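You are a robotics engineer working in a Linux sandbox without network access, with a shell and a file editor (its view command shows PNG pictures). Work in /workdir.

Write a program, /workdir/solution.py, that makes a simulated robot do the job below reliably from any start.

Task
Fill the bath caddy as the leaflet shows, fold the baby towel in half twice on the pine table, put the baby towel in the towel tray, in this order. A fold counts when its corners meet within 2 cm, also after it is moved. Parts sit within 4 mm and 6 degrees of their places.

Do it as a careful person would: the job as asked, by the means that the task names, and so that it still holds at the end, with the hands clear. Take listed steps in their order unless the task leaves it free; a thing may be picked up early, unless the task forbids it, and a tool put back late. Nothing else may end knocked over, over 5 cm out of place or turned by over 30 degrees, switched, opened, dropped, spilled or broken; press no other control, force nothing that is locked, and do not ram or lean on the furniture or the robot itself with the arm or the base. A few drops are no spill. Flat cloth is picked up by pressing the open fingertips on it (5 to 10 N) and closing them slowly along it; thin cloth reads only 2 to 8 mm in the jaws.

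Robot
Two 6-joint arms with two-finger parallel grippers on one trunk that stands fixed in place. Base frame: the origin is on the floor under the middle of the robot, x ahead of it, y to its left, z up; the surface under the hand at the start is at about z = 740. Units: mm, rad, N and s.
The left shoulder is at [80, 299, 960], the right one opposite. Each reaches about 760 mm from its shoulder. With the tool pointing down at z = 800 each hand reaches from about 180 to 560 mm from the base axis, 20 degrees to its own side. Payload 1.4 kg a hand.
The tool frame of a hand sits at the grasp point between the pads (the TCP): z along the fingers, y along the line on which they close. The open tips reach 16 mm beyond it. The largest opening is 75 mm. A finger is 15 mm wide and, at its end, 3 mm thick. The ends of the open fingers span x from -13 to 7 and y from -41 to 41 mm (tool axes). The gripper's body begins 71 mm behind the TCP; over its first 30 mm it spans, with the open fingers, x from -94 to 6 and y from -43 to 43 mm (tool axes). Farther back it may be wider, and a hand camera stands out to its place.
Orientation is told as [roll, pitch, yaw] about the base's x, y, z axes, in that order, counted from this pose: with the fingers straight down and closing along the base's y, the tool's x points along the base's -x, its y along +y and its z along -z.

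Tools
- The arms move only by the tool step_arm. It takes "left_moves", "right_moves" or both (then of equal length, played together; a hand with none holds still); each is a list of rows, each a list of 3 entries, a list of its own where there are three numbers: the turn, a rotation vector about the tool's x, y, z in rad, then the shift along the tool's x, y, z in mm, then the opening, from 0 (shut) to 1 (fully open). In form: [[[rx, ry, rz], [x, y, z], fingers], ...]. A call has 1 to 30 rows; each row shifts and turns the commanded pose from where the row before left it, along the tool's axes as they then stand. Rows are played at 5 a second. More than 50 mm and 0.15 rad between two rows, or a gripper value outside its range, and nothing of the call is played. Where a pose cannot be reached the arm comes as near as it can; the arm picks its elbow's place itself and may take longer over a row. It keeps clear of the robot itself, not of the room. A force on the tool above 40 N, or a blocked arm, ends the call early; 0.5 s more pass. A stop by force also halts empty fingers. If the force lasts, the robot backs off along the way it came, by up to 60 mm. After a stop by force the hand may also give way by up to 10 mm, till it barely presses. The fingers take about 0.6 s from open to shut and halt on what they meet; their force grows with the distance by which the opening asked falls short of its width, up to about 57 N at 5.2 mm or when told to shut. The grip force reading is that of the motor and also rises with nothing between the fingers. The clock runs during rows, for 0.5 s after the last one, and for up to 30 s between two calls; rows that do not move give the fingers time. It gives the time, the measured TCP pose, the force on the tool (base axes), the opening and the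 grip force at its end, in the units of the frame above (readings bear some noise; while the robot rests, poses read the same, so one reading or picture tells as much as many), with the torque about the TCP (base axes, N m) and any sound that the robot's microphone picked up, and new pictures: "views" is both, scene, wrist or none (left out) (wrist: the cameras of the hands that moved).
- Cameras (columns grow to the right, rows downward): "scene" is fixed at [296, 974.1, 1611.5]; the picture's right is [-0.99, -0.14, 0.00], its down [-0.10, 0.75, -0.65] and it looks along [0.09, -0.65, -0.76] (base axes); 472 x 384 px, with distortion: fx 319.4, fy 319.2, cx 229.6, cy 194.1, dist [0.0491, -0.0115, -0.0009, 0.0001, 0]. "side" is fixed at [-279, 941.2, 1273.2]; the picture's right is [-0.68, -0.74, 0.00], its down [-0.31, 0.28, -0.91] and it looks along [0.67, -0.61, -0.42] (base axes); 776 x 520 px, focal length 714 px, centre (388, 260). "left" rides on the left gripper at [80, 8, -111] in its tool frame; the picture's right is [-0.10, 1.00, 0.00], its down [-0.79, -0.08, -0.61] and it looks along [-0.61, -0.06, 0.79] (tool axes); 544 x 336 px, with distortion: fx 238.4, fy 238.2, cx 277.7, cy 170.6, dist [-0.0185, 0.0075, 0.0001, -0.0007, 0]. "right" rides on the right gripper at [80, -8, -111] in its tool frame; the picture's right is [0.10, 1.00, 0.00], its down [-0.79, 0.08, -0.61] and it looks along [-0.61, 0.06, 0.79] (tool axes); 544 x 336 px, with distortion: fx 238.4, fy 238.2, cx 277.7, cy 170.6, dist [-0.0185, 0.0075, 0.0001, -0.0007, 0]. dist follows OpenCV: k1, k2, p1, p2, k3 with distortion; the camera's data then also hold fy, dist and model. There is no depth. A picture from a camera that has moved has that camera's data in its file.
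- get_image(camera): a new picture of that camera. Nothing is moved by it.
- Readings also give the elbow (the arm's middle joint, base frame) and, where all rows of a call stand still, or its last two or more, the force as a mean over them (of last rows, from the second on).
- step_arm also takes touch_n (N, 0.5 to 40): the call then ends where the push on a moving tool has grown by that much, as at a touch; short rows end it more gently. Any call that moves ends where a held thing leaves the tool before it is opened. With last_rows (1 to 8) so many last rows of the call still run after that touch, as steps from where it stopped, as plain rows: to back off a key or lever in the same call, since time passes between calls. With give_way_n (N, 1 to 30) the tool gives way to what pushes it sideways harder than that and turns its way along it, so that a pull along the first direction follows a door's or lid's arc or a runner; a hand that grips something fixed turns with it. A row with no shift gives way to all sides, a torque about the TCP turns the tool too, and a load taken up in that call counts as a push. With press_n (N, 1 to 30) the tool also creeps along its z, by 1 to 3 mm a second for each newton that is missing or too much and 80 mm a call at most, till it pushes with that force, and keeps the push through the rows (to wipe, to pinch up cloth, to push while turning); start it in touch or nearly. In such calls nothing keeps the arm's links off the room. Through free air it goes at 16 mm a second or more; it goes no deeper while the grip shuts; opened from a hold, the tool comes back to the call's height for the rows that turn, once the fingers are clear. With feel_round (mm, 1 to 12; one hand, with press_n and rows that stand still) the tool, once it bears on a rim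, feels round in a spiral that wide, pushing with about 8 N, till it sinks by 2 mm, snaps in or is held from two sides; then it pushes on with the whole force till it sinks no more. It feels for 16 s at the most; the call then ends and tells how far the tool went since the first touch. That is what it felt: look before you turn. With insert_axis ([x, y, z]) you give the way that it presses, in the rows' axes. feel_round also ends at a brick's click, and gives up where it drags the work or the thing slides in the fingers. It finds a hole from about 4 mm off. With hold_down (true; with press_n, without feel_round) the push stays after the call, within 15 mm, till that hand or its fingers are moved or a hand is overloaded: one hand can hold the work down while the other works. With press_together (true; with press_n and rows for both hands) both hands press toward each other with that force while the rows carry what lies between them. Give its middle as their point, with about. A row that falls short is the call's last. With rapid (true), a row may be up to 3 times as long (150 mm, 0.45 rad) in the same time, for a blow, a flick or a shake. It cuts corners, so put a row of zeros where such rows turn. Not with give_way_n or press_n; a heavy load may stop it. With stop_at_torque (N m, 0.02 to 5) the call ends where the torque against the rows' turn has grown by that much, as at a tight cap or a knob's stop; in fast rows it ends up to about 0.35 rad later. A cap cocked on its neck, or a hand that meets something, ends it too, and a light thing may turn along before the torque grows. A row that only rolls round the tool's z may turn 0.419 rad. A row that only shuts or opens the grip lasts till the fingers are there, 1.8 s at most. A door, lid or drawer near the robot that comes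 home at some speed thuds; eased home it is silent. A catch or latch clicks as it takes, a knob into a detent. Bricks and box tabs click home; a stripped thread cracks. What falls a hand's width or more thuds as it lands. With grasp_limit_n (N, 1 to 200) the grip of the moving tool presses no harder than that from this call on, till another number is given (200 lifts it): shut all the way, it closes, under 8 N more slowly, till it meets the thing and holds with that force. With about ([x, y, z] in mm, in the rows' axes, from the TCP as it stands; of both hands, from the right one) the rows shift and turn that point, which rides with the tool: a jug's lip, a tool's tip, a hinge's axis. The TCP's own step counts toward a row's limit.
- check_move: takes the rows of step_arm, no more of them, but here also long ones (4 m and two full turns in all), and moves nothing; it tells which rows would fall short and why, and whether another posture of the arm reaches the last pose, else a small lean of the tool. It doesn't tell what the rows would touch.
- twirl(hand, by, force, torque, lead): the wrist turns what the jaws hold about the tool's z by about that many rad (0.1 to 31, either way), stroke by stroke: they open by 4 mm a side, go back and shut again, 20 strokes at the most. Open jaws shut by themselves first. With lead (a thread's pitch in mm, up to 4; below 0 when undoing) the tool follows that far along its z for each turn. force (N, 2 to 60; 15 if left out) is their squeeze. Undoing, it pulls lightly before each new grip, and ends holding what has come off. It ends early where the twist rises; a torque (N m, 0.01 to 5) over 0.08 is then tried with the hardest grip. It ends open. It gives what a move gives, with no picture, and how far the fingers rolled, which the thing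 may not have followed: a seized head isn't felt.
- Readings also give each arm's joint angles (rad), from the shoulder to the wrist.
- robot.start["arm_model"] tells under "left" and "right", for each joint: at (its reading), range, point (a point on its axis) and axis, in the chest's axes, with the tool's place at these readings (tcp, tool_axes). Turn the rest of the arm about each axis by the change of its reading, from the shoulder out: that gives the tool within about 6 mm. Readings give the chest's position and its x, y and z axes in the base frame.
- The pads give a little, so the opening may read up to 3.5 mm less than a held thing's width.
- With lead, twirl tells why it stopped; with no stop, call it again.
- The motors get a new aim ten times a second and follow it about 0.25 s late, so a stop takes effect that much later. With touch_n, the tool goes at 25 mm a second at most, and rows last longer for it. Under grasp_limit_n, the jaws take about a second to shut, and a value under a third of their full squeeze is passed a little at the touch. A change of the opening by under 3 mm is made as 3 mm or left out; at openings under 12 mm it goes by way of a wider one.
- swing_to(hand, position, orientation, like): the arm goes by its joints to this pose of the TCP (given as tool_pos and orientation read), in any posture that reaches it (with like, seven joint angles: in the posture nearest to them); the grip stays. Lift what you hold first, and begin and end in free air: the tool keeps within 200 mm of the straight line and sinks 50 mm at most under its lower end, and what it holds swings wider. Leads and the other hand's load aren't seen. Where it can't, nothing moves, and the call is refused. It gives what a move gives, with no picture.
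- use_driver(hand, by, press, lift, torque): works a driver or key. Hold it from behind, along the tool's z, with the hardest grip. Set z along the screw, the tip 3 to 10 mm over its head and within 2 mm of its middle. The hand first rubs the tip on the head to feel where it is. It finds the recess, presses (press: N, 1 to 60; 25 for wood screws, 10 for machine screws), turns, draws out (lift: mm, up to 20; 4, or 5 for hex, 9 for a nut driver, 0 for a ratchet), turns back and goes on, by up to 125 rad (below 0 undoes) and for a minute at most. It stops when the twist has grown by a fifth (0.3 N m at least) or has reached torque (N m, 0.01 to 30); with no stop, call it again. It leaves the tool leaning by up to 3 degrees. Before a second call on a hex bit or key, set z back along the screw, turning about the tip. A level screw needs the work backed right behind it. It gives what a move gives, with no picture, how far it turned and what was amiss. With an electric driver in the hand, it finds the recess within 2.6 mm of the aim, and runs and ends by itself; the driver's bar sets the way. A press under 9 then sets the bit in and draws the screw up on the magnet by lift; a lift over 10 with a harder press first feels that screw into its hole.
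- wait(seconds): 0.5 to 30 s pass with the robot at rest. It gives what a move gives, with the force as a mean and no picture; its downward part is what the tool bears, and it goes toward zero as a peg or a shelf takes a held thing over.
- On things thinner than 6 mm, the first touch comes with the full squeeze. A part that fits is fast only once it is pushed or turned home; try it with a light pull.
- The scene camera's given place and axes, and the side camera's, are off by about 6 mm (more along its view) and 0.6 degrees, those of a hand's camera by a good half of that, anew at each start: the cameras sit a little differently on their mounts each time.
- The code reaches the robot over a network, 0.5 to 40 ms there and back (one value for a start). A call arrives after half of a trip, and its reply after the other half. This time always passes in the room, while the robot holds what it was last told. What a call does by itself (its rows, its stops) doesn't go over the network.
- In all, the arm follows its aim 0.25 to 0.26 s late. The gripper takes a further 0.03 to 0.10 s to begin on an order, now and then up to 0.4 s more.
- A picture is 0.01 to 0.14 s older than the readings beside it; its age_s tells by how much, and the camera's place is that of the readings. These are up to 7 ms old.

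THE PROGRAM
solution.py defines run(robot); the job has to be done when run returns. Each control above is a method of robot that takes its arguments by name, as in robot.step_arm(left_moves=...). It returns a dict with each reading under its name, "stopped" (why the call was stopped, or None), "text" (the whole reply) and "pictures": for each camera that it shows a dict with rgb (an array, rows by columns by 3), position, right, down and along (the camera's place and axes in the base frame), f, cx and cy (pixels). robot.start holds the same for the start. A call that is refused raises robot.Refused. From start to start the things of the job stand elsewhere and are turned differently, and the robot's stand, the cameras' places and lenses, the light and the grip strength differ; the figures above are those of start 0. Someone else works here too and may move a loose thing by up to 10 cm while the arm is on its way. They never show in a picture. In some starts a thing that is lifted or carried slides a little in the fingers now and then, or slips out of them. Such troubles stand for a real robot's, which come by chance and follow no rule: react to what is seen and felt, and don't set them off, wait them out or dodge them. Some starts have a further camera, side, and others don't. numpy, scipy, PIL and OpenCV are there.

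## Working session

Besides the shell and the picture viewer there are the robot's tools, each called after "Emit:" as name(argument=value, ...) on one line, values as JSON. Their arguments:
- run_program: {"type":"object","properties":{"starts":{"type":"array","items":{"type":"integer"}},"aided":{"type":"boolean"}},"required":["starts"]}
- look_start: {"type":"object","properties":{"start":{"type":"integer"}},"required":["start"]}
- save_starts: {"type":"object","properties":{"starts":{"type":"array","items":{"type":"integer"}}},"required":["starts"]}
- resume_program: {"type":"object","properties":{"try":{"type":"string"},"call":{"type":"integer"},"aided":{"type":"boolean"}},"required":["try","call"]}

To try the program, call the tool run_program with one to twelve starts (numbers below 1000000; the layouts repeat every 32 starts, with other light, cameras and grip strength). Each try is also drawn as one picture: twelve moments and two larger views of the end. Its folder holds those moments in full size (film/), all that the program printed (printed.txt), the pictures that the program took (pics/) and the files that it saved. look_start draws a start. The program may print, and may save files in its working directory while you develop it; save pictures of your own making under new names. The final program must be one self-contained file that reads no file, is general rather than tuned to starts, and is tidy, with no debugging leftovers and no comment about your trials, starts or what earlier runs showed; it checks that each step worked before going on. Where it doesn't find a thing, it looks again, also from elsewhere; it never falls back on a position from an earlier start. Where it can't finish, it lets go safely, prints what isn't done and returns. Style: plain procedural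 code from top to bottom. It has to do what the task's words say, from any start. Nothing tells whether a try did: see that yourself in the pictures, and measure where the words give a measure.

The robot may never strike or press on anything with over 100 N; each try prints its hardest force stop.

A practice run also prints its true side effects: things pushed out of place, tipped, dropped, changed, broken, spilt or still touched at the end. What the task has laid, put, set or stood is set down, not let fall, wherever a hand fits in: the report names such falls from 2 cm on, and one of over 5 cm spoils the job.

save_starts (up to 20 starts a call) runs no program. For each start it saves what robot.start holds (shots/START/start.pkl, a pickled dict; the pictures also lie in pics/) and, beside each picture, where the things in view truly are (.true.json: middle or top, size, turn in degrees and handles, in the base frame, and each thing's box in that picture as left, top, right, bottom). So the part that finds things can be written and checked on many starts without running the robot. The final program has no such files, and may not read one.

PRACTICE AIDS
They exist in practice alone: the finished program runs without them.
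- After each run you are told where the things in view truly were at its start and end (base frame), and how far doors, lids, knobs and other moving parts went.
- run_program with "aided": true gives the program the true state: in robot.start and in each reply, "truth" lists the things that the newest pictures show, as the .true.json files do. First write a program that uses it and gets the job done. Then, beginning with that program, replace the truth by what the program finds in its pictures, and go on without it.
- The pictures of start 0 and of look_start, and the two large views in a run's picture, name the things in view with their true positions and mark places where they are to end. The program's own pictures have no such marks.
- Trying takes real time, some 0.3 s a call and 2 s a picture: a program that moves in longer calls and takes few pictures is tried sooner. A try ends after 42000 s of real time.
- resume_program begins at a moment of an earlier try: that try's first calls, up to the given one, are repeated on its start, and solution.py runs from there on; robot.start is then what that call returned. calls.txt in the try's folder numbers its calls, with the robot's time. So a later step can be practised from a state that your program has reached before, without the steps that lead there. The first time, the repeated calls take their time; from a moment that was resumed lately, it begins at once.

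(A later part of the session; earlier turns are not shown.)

```bash
cd /workdir; cat src/p7_towel.py
```

```text
# ---------------------------------------------------------- seeing the towel
# An edge's frame lies at its middle, with x into the cloth.

TOWEL_LENGTH, TOWEL_WIDTH = 338.0, 260.0
TOWEL_SHAPES = [(345, 260), (175, 266), (178, 138)]
TRAY_PARTS = [(block(228, 188, (0, 18, 4), (28, 18, 0)), "sky")]
TRAY_SOLID = (0, 0, 114, 94, 18, 0, 28)


def with_tray(world):
    return gather(bodies(world) + [(world.tray, [TRAY_SOLID])])


def patch_box(views, colour, height):
    """The frame and the size of the least rectangle round the largest patch of a colour on a level, or None."""
    centre = np.array([450.0, -50.0])
    charts = [from_above(view, colour_map(view, colour), centre, (800, 1200), TABLE + height, 2.0) for view in views]
    share = sum(chart * seen for chart, seen in charts) / (sum(seen for _, seen in charts) + 0.01)
    rims = cv2.findContours(cv2.morphologyEx(np.uint8(share > 0.4), cv2.MORPH_OPEN, np.ones((3, 3))), cv2.RETR_EXTERNAL, cv2.CHAIN_APPROX_NONE)[0]
    rims = [rim for rim in rims if cv2.contourArea(rim) > 2000]
    if not rims:
        return None
    rim = max(rims, key=cv2.contourArea)
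    R = rot_z(wrap(np.radians(cv2.minAreaRect(rim)[2]), np.pi / 2))
    points = (centre + 2 * rim[:, 0] - np.array(share.shape[::-1]) + 1) @ R[:2, :2]
    return (R @ np.r_[(points.min(0) + points.max(0)) / 2, TABLE], R), np.ptp(points, axis=0) + 2


def edge_of(frame, size, quarter, height):
    """An edge of a rectangle and its half length: the near, right, far or left one for quarter 0 to 3."""
    R = frame[1] @ rot_z(quarter * np.pi / 2)
    return (frame[0] - R[:, 0] * size[quarter % 2] / 2 + height * UP, R), size[1 - quarter % 2] / 2


def cloth_ends(view, spots, outward, search, screens):
    """How far out from each spot the picture shows the cloth to end, and where it shows that plainly."""
    offsets = np.arange(-search - 6, search + 6.01, 0.5)
    points = spots[:, None] + offsets[:, None] * outward
    pixels = project(view, points).reshape(*points.shape[:2], 2)
    seen = in_sight(view, pixels) & ~screened(view.p, points.reshape(-1, 3), screens).reshape(points.shape[:2])
    cloth, unseen = np.cumsum(sample(colour_map(view, "purple"), pixels), 1), np.cumsum(~seen, 1)
    drop = (2 * cloth[:, 12:-12] - cloth[:, :-24] - cloth[:, 24:]) / 12 * (unseen[:, 24:] == unseen[:, :-24])
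    return offsets[12 + drop.argmax(1)], drop.max(1) > 0.6


def see_edge(views, edge, half, screens, search=35):
    """An edge of the towel and its half length, as pictures show it and the two edges beside it; None if they don't."""
    for reach in (search, 12):
        lines = [(np.array([[0, y, 0] for y in np.linspace(15 - half, half - 15, 24)]), np.array([-1, 0, 0]))]
        lines += [(np.array([[x, side * half, 0] for x in range(15, 100, 7)]), np.array([0, side, 0])) for side in (1, -1)]
        rows = []
        for (spots, outward), view in product(lines, views):
            found, plain = cloth_ends(view, placed(spots, edge), edge[1] @ outward, reach, screens)
            rows += [[*outward[:2], abs(outward[1]), np.cross(spot, outward)[2] * 1e-3, gap] for spot, gap in zip(spots[plain], found[plain])]
        rows = np.reshape(rows, (-1, 5))
        if (rows[:, 2] == 0).sum() < 6 or (rows[:, 2] == 1).sum() < 4:
            return None
        step = robust_step(rows[:, :4], -rows[:, 4], reach / 6, np.diag(1 / np.square([40, 40, 5, 100])), np.zeros(4))[0]
        edge, half = compose(edge, (np.r_[step[:2], 0], rot_z(step[3] * 1e-3))), half + step[2]
    return edge, half


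def corner_offset(view, edge, side, screens):
    """How far the corner on one side of a long edge lies from where that edge has it, by one picture alone."""
    lines = [([[0, side * y, 0] for y in range(55, 121, 5)], [-1, 0, 0]), ([[x, side * TOWEL_WIDTH / 2, 0] for x in range(7, 50, 3)], [0, side, 0])]
    ends = [(edge[1] @ outward, *cloth_ends(view, placed(np.array(spots, float), edge), edge[1] @ outward, 14, screens)) for spots, outward in lines]
    return sum((outward * np.median(found[plain]) for outward, found, plain in ends if plain.sum() > 3), np.zeros(3))


def hover_at(arm, world, point):
    """Go to high above a point, with the camera on the table ahead."""
    lean = np.interp(np.linalg.norm(point[:2] - shoulder(arm)[:2]), [260, 390, 450, 510], [-0.08, 0.14, 0.28, 0.48])
    R = rot_z(heading(arm, point)) @ rot_y(-lean) @ tool_axes(-heading(arm, point))
    follow((arm, travel(arm, world, lifted(arm, (np.r_[point[:2], TABLE], R), 250))), rest=2)


def view_table(arm, world, place):
    hover_at(arm, world, np.array(place, float))
    return look(arm)


def see_towel(world):
    """The towel's outline in pictures from both hands, and how often that shows it to be folded (None: crumpled)."""
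    views = []
    for places in ([(250, 270), (250, -160)], [(390, 200), (390, -90)], [(300, 420), (330, -330)]):
        views += [view_table(arm, world, place) for arm, place in zip(world.arms, places)]
        box = patch_box(views, "purple", 8)
        if box and len(views) > 2:
            folds = [k for k, shape in enumerate(TOWEL_SHAPES) if np.abs(box[1] - shape).max() < 28]
            return Record(views=views, frame=box[0], size=box[1], folds=folds[0] if folds else None)
    raise Trouble("the towel was not found")


def towel_edge(world, towel, quarter):
    height = (3, 7, 14)[towel.folds or 0]
    found = see_edge(towel.views, *edge_of(*patch_box(towel.views, "purple", height), quarter, height), with_tray(world))
    if found is None:
        raise Trouble("the towel's edge was not seen")
    return found


def tray_in(view, world):
    """Find the tray in a picture, where it was or where its colour is. Its frame has x along its long sides."""
    guesses = [world.tray] if world.tray else []
    box = patch_box([view], "sky", 28)
    if box and np.abs(np.sort(box[1])[::-1] - np.multiply(TRAY_SOLID[2:4], 2)).max() < 20:
        (p, R), size = box
        guesses.append((p, rot_z(wrap(yaw_of(R) + (size[0] < size[1]) * np.pi / 2, np.pi))))
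    fits = [fit_outline([view], TRAY_PARTS, pose, freedom(pose, [10, 10, 3], [10, 10, 60]), None, (12, 8, 5, 3, 2, 2)) for pose in guesses]
    (p, R), share, count = max(fits, key=lambda fit: fit[1] * fit[2], default=((None, None), 0, 0))
    if share < 0.55 or count < 60:
        return None
    world.tray = levelled((np.r_[p[:2], TABLE], R))
    return world.tray


def see_tray(arm, world):
    for place in [(330, -250), (400, -330), (400, -150), (270, -400), (480, -280)]:
        tray = tray_in(view_table(arm, world, place), world)
        if tray:
            return tray
    raise Trouble("the towel tray was not found")


# --------------------------------------------------------- handling the towel
# An edge is taken between one finger on the cloth and one on the table beside it.
# The hand is placed by a point of its own, most often the pinch between the tips.

PINCH = np.array([1.0, 0.0, 12.0])
TILTS = np.arange(-0.7, 0.71, 0.05)


def cloth_pose(arm, solids, point, inward, sense, scoop, aside, opening=None):
    """The tool's pose for a pinch at a point, with the jaws closing along inward, and how awkward it is. The tips tilt
    to the left by aside, and inward as nearly by scoop as reach and solids allow. With an opening, the inner tip
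    is over the point and the lower one on the table."""
    across = np.cross(UP, inward)
    upright = rot(aside * inward) @ tool_axes(np.arctan2(sense * across[1], sense * across[0]))
    best = Record(cost=np.inf, pose=None)
    for dislike, ahead in sorted((16 * (ahead - scoop) ** 2, ahead) for ahead in ([scoop] if opening else TILTS)):
        if dislike > best.cost:
            break
        R = rot(-ahead * across) @ upright
        p = point - R @ PINCH
        if opening:
            tips = [R @ [1, side * (opening / 2 + 1.5), 16] for side in (-sense, sense)]
            p = np.r_[(point - tips[0])[:2], TABLE + 1 - min(tips[0][2], tips[1][2])]
        q = motors_for(arm, p, R)
        if slack(q) > 0.06:
            body = arm_spheres(arm, q, hand_spheres(opening) if opening else PALM)
            gap = min(clearance(body, solids), lowest(body[-len(PALM) - 3:]) - TABLE - 15)
            cost = dislike + (max(1.05 - elbow_bend(arm, q), 0) / 0.3) ** 2 + max(2 - gap, 0) ** 2
            best = Record(cost=cost, pose=(p, R)) if cost < best.cost else best
    return best


def beside(world, arm, pose, margin=40):
    """The solids in the way of one arm while the other holds a pose, if any."""
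    spheres = [] if pose is None else arm_spheres(arm, motors_for(arm, *pose), PALM) + [0, 0, 0, margin]
    return gather(bodies(world) + [((np.array([x, y, z]), np.eye(3)), [(0, 0, r, r, r, -r, r)]) for x, y, z, r in spheres])


def glide(arms, paths, step=18.0, **options):
    """Take each arm's pinch straight through the poses of its path, all arms in step."""
    ways, postures = [[tool_pose(arm), *path] for arm, path in zip(arms, paths)], [[] for _ in arms]
    for k in range(1, len(ways[0])):
        count = max(len(line(arm, way[k - 1], way[k], step, PINCH)) for arm, way in zip(arms, ways))
        for arm, way, run in zip(arms, ways, postures):
            run += line(arm, way[k - 1], way[k], step, PINCH, count)
    reply = follow(*zip(arms, postures), **options)
    gaps = [compose(invert(path[-1]), tool_pose(arm)) for arm, path in zip(arms, paths)]
    if any(np.linalg.norm(p) + 150 * np.linalg.norm(rot_vector(R)) > 45 for p, R in gaps):
        for arm in arms:
            regain_command(arm, reply)
        raise Trouble("the arms fell short of their goal")


def set_jaws(arms, opening):
    """Go to an opening at once. A halt because the cloth moves in the jaws does no harm."""
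    for _ in range(2):
        try:
            return play([(arm, [arm.command] * 2, [opening / 75] * 2) for arm in arms], grasp_limit_n=200)
        except Trouble as trouble:
            print("While working the jaws: %s" % trouble)


def hover_over(arms, world, poses, opening):
    """Bring the open hands over poses; two hands come from the sides."""
    for arm, (p, R) in list(zip(arms, poses))[::-1]:
        arm.grip = opening / 75
        wide = lifted(arm, (p + [10, 50 * arm.side, 0], R), 140) if len(arms) > 1 else lifted(arm, (p, R), 70)
        follow((arm, travel(arm, world, wide)), rest=2)
    if len(arms) > 1:
        glide(arms, [[lifted(arm, pose, height) for height in (130, 70)] for arm, pose in zip(arms, poses)], step=25, rest=2)


def pressing(arm, pose, depth):
    """The pose that a hand strives for to press straight down."""
    return pose[0] - depth * (UP + 0.3 * rot_z(heading(arm, pose[0]))[:, 0]), pose[1]


def press_on(arms, poses, depth, inside=np.zeros(3)):
    """From above, press the fingertips on the cloth. Gives the poses that the hands then strive for.
    Close to the tray they come down further inside, and make room by going outward."""
    stops = [(inside, 45), (inside, 19), (0, 19), (0, 10)] if inside.any() else [(0, 10)]
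    glide(arms, [[lifted(arm, (p + aside, R), height) for aside, height in stops] for arm, (p, R) in zip(arms, poses)], step=10, learn=0.6)
    pressed = [pressing(arm, pose, depth) for arm, pose in zip(arms, poses)]
    try:
        glide(arms, [[pose] for pose in pressed], step=6, learn=0)
    except Trouble as trouble:
        print("While pressing on the towel: %s" % trouble)
        pressed = [((p + pose[0]) / 2, R) for (p, R), pose in zip(pressed, poses)]
        glide(arms, [[pose] for pose in pressed], step=6, learn=0)
    if any(miss(arm, *pose, PINCH)[2] < -12 for arm, pose in zip(arms, poses)):
        raise Trouble("a finger came down on something")
    return pressed


def shut_from_outside(arm, pose, way, opening, rows=4):
    """Shut the jaws while the hand goes a way inward, so that the inner finger doesn't drag the cloth under it."""
    commands = with_leads(arm, line(arm, pose, (pose[0] + way, pose[1]), 1, count=rows))[0]
    grips = [width / 75 * (width > 12) for width in np.linspace(opening, 0, rows + 1)[1:]]
    try:
        play([(arm, commands + commands[-1:], grips + [0])], grasp_limit_n=200)
    except Trouble as trouble:
        print("While working the jaws: %s" % trouble)
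        set_jaws([arm], 0)


def release(arms, opening):
    """Let the cloth go and rise from it."""
    set_jaws(arms, opening)
    for height, step in ((30, 10), (50, 25)):
        glide(arms, [[lifted(arm, tool_pose(arm), height)] for arm in arms], step=step, learn=0)


def hand_poses(world, hold, frame, knot):
    """The poses of the holding hands at a knot (x, y, height, scoop) of a frame whose x points into the cloth
    as it lay, and their cost. At height 0 the open fingers stand on the cloth."""
    (x, y, height, scoop), poses, cost = knot, [], 0
    for arm, aside, offset in zip(hold.arms, hold.asides, hold.offsets):
        point = np.r_[(placed(np.array([x, y + arm.side * (hold.taut if height else hold.apart) / 2, 0]), frame) + offset)[:2], TABLE + height]
        way = cloth_pose(arm, beside(world, hold.arms[0], poses[0] if poses else None), point, frame[1][:, 0], 1 if poses else -1,
                         scoop, aside, None if height else hold.opening)
        poses, cost = poses + [way.pose], cost + way.cost
    return poses, cost


def reachable_poses(world, hold, frame, knot):
    poses, cost = hand_poses(world, hold, frame, knot)
    if np.isinf(cost + hold.cost):
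        raise Trouble("the towel is out of reach")
    return poses


def plan_hold(world, arms, grip, stops):
    """A grip with its arms, its cost, and for each arm the sideways tilt that best suits all stops (frame, knot).
    That tilt stays the same till the release, or the hand would twist the cloth."""
    hold = Record(**vars(grip), arms=arms, asides=[], offsets=[np.zeros(3)] * len(arms), cost=np.inf)
    for count, arm in enumerate(arms):
        chosen, hold.cost = hold.asides[:count], np.inf
        for dislike, aside in sorted((grip.upright * (aside + arm.side * grip.splay) ** 2, aside) for aside in TILTS):
            if dislike < hold.cost:
                trial = Record(**{**vars(hold), "asides": chosen + [aside]})
                cost = dislike + sum(hand_poses(world, trial, *stop)[1] for stop in stops)
                hold.cost, hold.asides = min((hold.cost, hold.asides), (cost, trial.asides))
        if np.isinf(hold.cost):
            break
    return hold


def stand_back(world, busy):
    for arm in world.arms:
        if all(arm is not other for other in busy):
            hover_at(arm, world, shoulder(arm) + [190, 60 * arm.side, 0])


def take_edge(world, hold, found):
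    """Look at an edge of the towel from close by and grip it. Gives its frame."""
    stand_back(world, hold.arms)
    hover_over(hold.arms, world, reachable_poses(world, hold, found[0], hold.start), hold.opening)
    views = [look(arm) for arm in hold.arms]
    close = see_edge(views, *found, with_tray(world), 20)
    if close is None or np.linalg.norm(close[0][0] - found[0][0]) > 15:
< truncated lines 287-294 >
...= clearance(np.c_[placed(fingers[:, :3], poses[-1]), fingers[:, 3]], gather([(world.tray, [TRAY_SOLID])]))
    pressed = press_on(hold.arms, poses, hold.depth, np.clip(8 - gap, 0, 24) * inward)
    if hold.advance:
        shut_from_outside(hold.arms[0], pressed[0], hold.advance * (inward - 0.2 * UP), hold.opening)
    else:
        set_jaws(hold.arms, 0)
    if any(not hold.least < arm.width < hold.least + 9 for arm in hold.arms):
        raise Trouble("the towel's edge was not caught")
    return close[0]


def carry(world, hold, frame, knots):
    """Take the held edge through knots of a frame. Gives the level way by which each hand stays behind the last one."""
    paths = list(zip(*(reachable_poses(world, hold, frame, knot) for knot in knots)))
    glide(hold.arms, paths, learn=0)
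    if any(arm.width < 0.6 * hold.least for arm in hold.arms):
        raise Trouble("the towel slipped out of the fingers")
    return np.array([miss(arm, *path[-1], PINCH) for arm, path in zip(hold.arms, paths)]) * [1, 1, 0]


def turned_back(frame):
    return frame[0], frame[1] @ rot_z(np.pi)


def room_for(frame, solids, xs, y):
    """The least gap between the solids and a line on the table, along a frame's x."""
    return clearance(np.c_[placed(np.array([[x, y, 5] for x in xs], float), frame), np.zeros(len(xs))], solids)


def fingertips(opening, upright=12):
    return Record(opening=opening, upright=upright, splay=0, apart=0, taut=0)


def slide(world, spot, way, depth, height=0):
    """Press the open fingertips on a spot of the towel and draw it along a way."""
    ends = [((p, rot_z(np.pi / 2)), (0, 0, height, 0)) for p in (spot, spot + way)]
    hold = min((plan_hold(world, [arm], fingertips(36), ends) for arm in world.arms), key=lambda hold: hold.cost)
    start, end = (reachable_poses(world, hold, *stop) for stop in ends)
    stand_back(world, hold.arms)
    hover_over(hold.arms, world, start, hold.opening)
    press_on(hold.arms, start, depth)
    glide(hold.arms, [[(end[0][0] - depth * UP, end[0][1])]], step=8, learn=0)
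    release(hold.arms, hold.opening)


def let_towel_go(world):
    """After a mishap, lower whatever is still held of the towel, let go and get clear."""
    low = [arm for arm in world.arms if tool_pose(arm)[0][2] < OVER_ALL + 60]
    holding = [arm for arm in low if holds(arm)]
    try:
        if holding:
            glide(holding, [[(np.r_[p[:2], min(p[2], TABLE + 55)], R)] for p, R in map(tool_pose, holding)], learn=0)
    except Trouble as trouble:
        print("While lowering the towel: %s" % trouble)
    try:
        if low:
            release(low, 44)
    except Trouble as trouble:
        print("While getting clear: %s" % trouble)


def try_on_towel(world, step, *arguments):
    """Give what a step gives, or None after a mishap."""
    try:
        return step(world, *arguments)
    except Trouble as trouble:
        print("While handling the towel: %s" % trouble)
        let_towel_go(world)


# ---------------------------------------------------------- freeing the towel
# A hem that is caught at the foot of the caddy or of a block would drag it along. It is pinched
# up there and levered out over that thing's top edge, which also holds the thing in its place.

def caught_at(world, solids, least_gap):
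    """Where the left hem runs into a solid, as a frame with x into that solid; None if it is clear of them."""
    edge, half = towel_edge(world, see_towel(world), 3)
    ys = np.arange(10 - half, half - 10, 4)
    gaps = np.array([room_for(edge, solids, [0], y) for y in ys])
    if gaps.min() > least_gap:
        return None
    y = ys[gaps.argmin()] + 9 * np.sign(ys[gaps < gaps.min() + 8].mean() - ys[gaps.argmin()])
    return turned_back(compose(edge, (np.array([-np.interp(y, ys, gaps), y, 0]), np.eye(3))))


def lever_out(world, wall, opening):
    """Pinch up the cloth at the foot of a wall, and tilt the hand over that wall while bearing down on it."""
    arm, knots = world.arms[0], [(-12, 0, 0, 0.08)] + [(-14, 0, 1, -tilt) for tilt in (0.2, 0.4, 0.55, 0.7)]
    poses = reachable_poses(world, plan_hold(world, [arm], fingertips(opening, 20), [(wall, knot) for knot in knots]), wall, knots[0])
    inward, along = wall[1][:, 0], wall[1][:, 1]
    stand_back(world, [arm])
    hover_over([arm], world, poses, opening)
    pressed = press_on([arm], poses, 12, -8 * inward)[0]
    shut_from_outside(arm, pressed, 0.35 * opening * inward - 3 * UP, opening, 12)
    if arm.width < 1.5:
        raise Trouble("the cloth was not pinched up")
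    pinch, push = placed(PINCH, tool_pose(arm)), give(arm, -18 * UP)
    axes = [rot(tilt * along) @ pressed[1] for tilt in (0, 0.2, 0.4, 0.55, 0.78)]
    steps = [(pinch + share * push - R @ PINCH, R) for R, share in zip(axes, (0.25, 0.45, 0.85, 1, 1))]
    for start, end in zip(steps, steps[1:]):
        follow((arm, line(arm, start, end, 6, PINCH)), learn=0)
    glide([arm], [[(pinch - 10 * inward - R @ PINCH, R) for R in (axes[3], axes[0])]], step=10, learn=0)
    release([arm], 30)


def free_hem(world, crowd):
    """See to it that the flat towel is not caught at any of some bodies. Drawing it away from them shows whether it has come free."""
    wall = None
    for opening in (54, 58, 50, 62, 54, 58, 50, None):
        wall = try_on_towel(world, caught_at, gather(crowd), 13 if wall else 2.8)
        if wall is None:
            return
        if opening:
            try_on_towel(world, lever_out, wall, opening)
            try_on_towel(world, slide, wall[0] - 200 * wall[1][:, 0], -88 * wall[1][:, 0], 9)
    raise Trouble("the towel's hem is caught")


# ---------------------------------------------------------- folding the towel
# The first fold leaves the top layer a little to the left, because the second
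# fold takes more cloth from its outer layer than from its inner one.

SINGLE = Record(opening=36.0, start=(24, 0, 0, 0.1), depth=9.0, advance=0, least=1.2, upright=12, splay=0.15, apart=237.0, taut=253.0)
DOUBLE = Record(opening=44.0, start=(34, 0, 0, 0.4), depth=9.0, advance=17, least=3.0, upright=50, splay=0, apart=0, taut=0)
FOURFOLD = Record(opening=56.0, start=(38, 0, 0, 0.3), depth=9.0, advance=20, least=6.0, upright=20, splay=0, apart=0, taut=0)
FINGER_ROOM = 50.0
STAGGER = 10.5
HEM = 19.0
SHORTFALL = 5.0
SQUARED = -51.0
CLEAR_OF_TRUNK = 230.0


def free_place(world, nearest):
    """A frame for the first fold's line, close to the nearest one possible, with room for the cloth and for a finger at its right."""
    solids = with_tray(world)
    rims = [(range(-20, 180, 10), 130 + STAGGER, 14), (range(-20, 180, 10), -130, 10), (range(65, 110, 10), -130, FINGER_ROOM)]

    def crowding(shift):
        frame = compose(nearest, (np.r_[shift, 0], np.eye(3)))
        lacks = [max(wanted - room_for(frame, solids, xs, y), 0) for xs, y, wanted in rims]
        return np.square(lacks) @ [1, 1, 0.15] + np.square(shift) @ [0.02, 0.01]
    return compose(nearest, (np.r_[min(product(range(0, 71, 10), range(-60, 61, 3)), key=crowding), 0], np.eye(3)))


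def ease_tray_aside(world, distance):
    """Make room beside the towel: the fingertips draw the tray a little to the right by its wall."""
    arm, world.eased = world.arms[1], True
    frame = turned_back(see_tray(arm, world))
    stops = [(frame, (0, y, 21, 0)) for y in (60, 84 + distance, 70 + distance)]
    hold = plan_hold(world, [arm], fingertips(70, 20), stops)
    poses = [reachable_poses(world, hold, *stop)[0] for stop in stops]
    hover_over([arm], world, poses[:1], hold.opening)
    seen = tray_in(look(arm), world)
    if seen and np.linalg.norm(seen[0] - frame[0]) > 10:
        world.eased = False
        raise Trouble("the tray is not where it was")
    glide([arm], [poses], step=8, learn=0)
    release([arm], hold.opening)
    see_tray(arm, world)


def fold_away(world, towel):
    """The first fold: both hands take the near edge, draw the towel flat and lay that edge on the far one."""
    found = towel_edge(world, towel, 0)
    p, R = found[0]
    slant = SINGLE.apart / 2 * abs(R[1, 0])
    if p[0] - slant < CLEAR_OF_TRUNK:
        far_end = placed(np.array([towel.size[0] / 2 - 75, 18, 0]), towel.frame)
        return slide(world, far_end, np.array([CLEAR_OF_TRUNK + 25 - p[0] + slant, 0, 0]), 6)
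    fold = free_place(world, (np.r_[(p + (CLEAR_OF_TRUNK + 42 + slant - p[0]) * R[:, 0])[:2], TABLE], R))
    room = room_for(fold, with_tray(world), range(65, 110, 10), -130)
    if room < FINGER_ROOM - 3 and not world.eased:
        return ease_tray_aside(world, min(FINGER_ROOM + 20 - room, 32))
    far = compose(fold, (np.array([TOWEL_LENGTH / 2, 0, 3]), np.eye(3)))
    draw = [(max(CLEAR_OF_TRUNK + slant - fold[0][0], -65), 0, 25, 0), (-65, 0, 166, 0)]
    lay = np.array([(x, STAGGER, height, 0) for x, height in ((-169, 158), (-69, 88), (-25, 43))])
    hold = plan_hold(world, world.arms, SINGLE, [(found[0], SINGLE.start), (fold, draw[0]), (fold, draw[1]), (far, lay[-1])])
    edge = take_edge(world, hold, found)
    held = np.mean([placed(placed(PINCH, tool_pose(arm)), invert(edge))[0] for arm in hold.arms])
    carry(world, hold, edge, [(held, 0, 20, 0.05)])
    carry(world, hold, fold, draw)
    seen = see_edge([look(arm) for arm in hold.arms], turned_back(far), TOWEL_WIDTH / 2, with_tray(world), 45)
    if seen:
        corners = placed(np.array([[0, side * TOWEL_WIDTH / 2, 0] for side in (-1, 1)]), compose(invert(far), seen[0]))
        held_deeper = np.clip(6 - 1.3 * corners[:, 0].min(), 0, 18)
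        lay[:, 0] -= held_deeper
        far = turned_back(seen[0])
    behind = carry(world, hold, far, lay[:2])
    behind[:, 1] = behind[:, 1].mean()
    hold.offsets = behind + [corner_offset(look(arm), turned_back(far), -arm.side, with_tray(world)) for arm in hold.arms]
    carry(world, hold, far, lay[2:])
    release(hold.arms, 52)


def fold_aside(world, towel):
    """The second fold: one hand takes the middle of the right edge and lays it on the left one.
    The hand has to stay upright for that, so the right one may first draw the towel its way."""
    edge, half = found = towel_edge(world, towel, 1)
    solids, ways = with_tray(world), []
    room = room_for((edge[0], edge[1] @ rot_z(np.pi / 2)), solids, range(-30, 31, 10), 0)
    grip = Record(**{**vars(DOUBLE), "start": (34, 0, 0, np.interp(room, [22, 38], [0.1, 0.4]))})
    for arm, draw in [(world.arms[0], 0)] + [(world.arms[1], draw) for draw in range(0, 221, 10)]:
        left = compose(edge, (np.array([TOWEL_WIDTH + STAGGER - draw, 0, 0]), np.eye(3)))
        room = room_for((left[0], left[1] @ rot_z(np.pi / 2)), solids, range(-90, 91, 10), TOWEL_WIDTH / 2 + 6)
        if draw and room < 16:
            break
        hold = plan_hold(world, [arm], grip, [(edge, grip.start), (left, (-HEM, 0, 52, -0.15))])
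        ways.append((hold.cost + (draw / 400) ** 2 + 0.2 * (room < 38), hold, draw, left))
    _, hold, draw, left = min(ways, key=lambda way: way[0])
    carry(world, hold, take_edge(world, hold, found), [(22, 0, 16, 0.35), (96 - draw - min(draw, 40), 0, 105, 0), (125 - draw, 0, 118, 0)])
    seen = see_edge([look(hold.arms[0])], turned_back(left), half, solids, 45)
    left, longer = (turned_back(seen[0]), np.clip(seen[1] - half, -6, 6)) if seen else (left, 0)
    scoop = reachable_poses(world, hold, left, (-HEM, 0, 52, -0.15))[0][1][:, 2] @ left[1][:, 0]
    for x, height in ((-60, 90), (-HEM, 52)):
        hold.offsets = carry(world, hold, left, [(x + 20 * scoop, 25 * scoop - longer - SHORTFALL, height, -0.15)])
    release(hold.arms, 52)


def put_in_tray(world, towel):
    """Take the folded towel by its back and draw it over the rim into the tray."""
    arm, across = world.arms[1], (np.zeros(3), rot_z(np.pi / 2))
    tray, found = compose(see_tray(arm, world), across), towel_edge(world, towel, 1)
    room = room_for(compose(found[0], across), with_tray(world), range(-30, 31, 10), 0)
    if room < 28:
        return slide(world, towel.frame[0], (52 - room) * towel.frame[1][:, 1], 9, 28)
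    way = [(150, 0, 70, 0.3), (100, 0, 80, 0.3), (40, 0, 76, 0.3), (-25, 0, 52, 0.3), (-62, 0, 24, 0.2)]
    hold = plan_hold(world, [arm], FOURFOLD, [(found[0], FOURFOLD.start), (tray, way[0]), (tray, way[-1])])
    carry(world, hold, take_edge(world, hold, found), [(-15, 0, 22, 0.3)])
    carry(world, hold, tray, way[:2])
    seen = tray_in(look(arm), world)
    carry(world, hold, compose(seen, across) if seen else tray, way[2:])
    release([arm], arm.width + 22)


def see_in_tray(arm, world):
    """From above, how far to the left of the tray's middle the towel's back lies; None if the towel isn't in there."""
    arm.grip = 0.0
    view = view_table(arm, world, (world.tray[0] - 65 * rot_z(heading(arm, world.tray[0]))[:, 0])[:2])
    tray, box = tray_in(view, world), patch_box([view], "purple", 22)
    if tray is None or box is None or np.abs(placed(box[0][0], invert(tray))[:2] / [40, 45]).max() > 1:
        return None
    y = placed(box[0][0], invert(tray))[1] - 66
    found, plain = cloth_ends(view, placed(np.array([[x, y, 18] for x in range(-10, 61, 5)]), tray), -tray[1][:, 1], 25, None)
    return y - (np.median(found[plain]) if plain.any() else 0)


def stroke_top(arm, world, back, height):
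    """The top layer falls behind on its way over the rim. Stroke it forward, with the layers under it against the tray's wall."""
    frame = compose(world.tray, (np.zeros(3), rot_z(np.pi / 2)))
    knots = [(x, -25, height, 0) for x in (back + 9, SQUARED + 28)]
    hold = plan_hold(world, [arm], FOURFOLD, [(frame, knot) for knot in knots])
    first, last = (reachable_poses(world, hold, frame, knot)[0] for knot in knots)
    hover_over([arm], world, [first], 0)
    glide([arm], [[lifted(arm, first, 16)]], step=10, learn=0.6)
    glide([arm], [[first]], step=4, learn=0)
    glide([arm], [[last]], step=5, learn=0)
    release([arm], 0)


def square_up(world):
    """Tell whether the towel lies in the tray, and bring its layers together there."""
    arm = world.arms[1]
    for height in (24, 21, 18):
        back = see_in_tray(arm, world)
        if back is None or back > SQUARED:
            return back is not None
        stroke_top(arm, world, back, height)
    return see_in_tray(arm, world) is not None


def fold_and_put_away(world):
    """Look how far the towel has got and do the next step, till it lies folded in the tray."""
    see_tray(world.arms[1], world)
    free_hem(world, world.stands.values())
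    for attempt in range(12):
        towel = see_towel(world)
        away = np.linalg.norm(towel.frame[0] - world.tray[0]) > 70
        if away and towel.folds is None:
            raise Trouble("the towel lies crumpled")
        if away:
            world.folds = towel.folds
            try_on_towel(world, (fold_away, fold_aside, put_in_tray)[towel.folds], towel)
        if world.folds == 2 and try_on_towel(world, square_up):
            return
    raise Trouble("the towel could not be brought any further")
```

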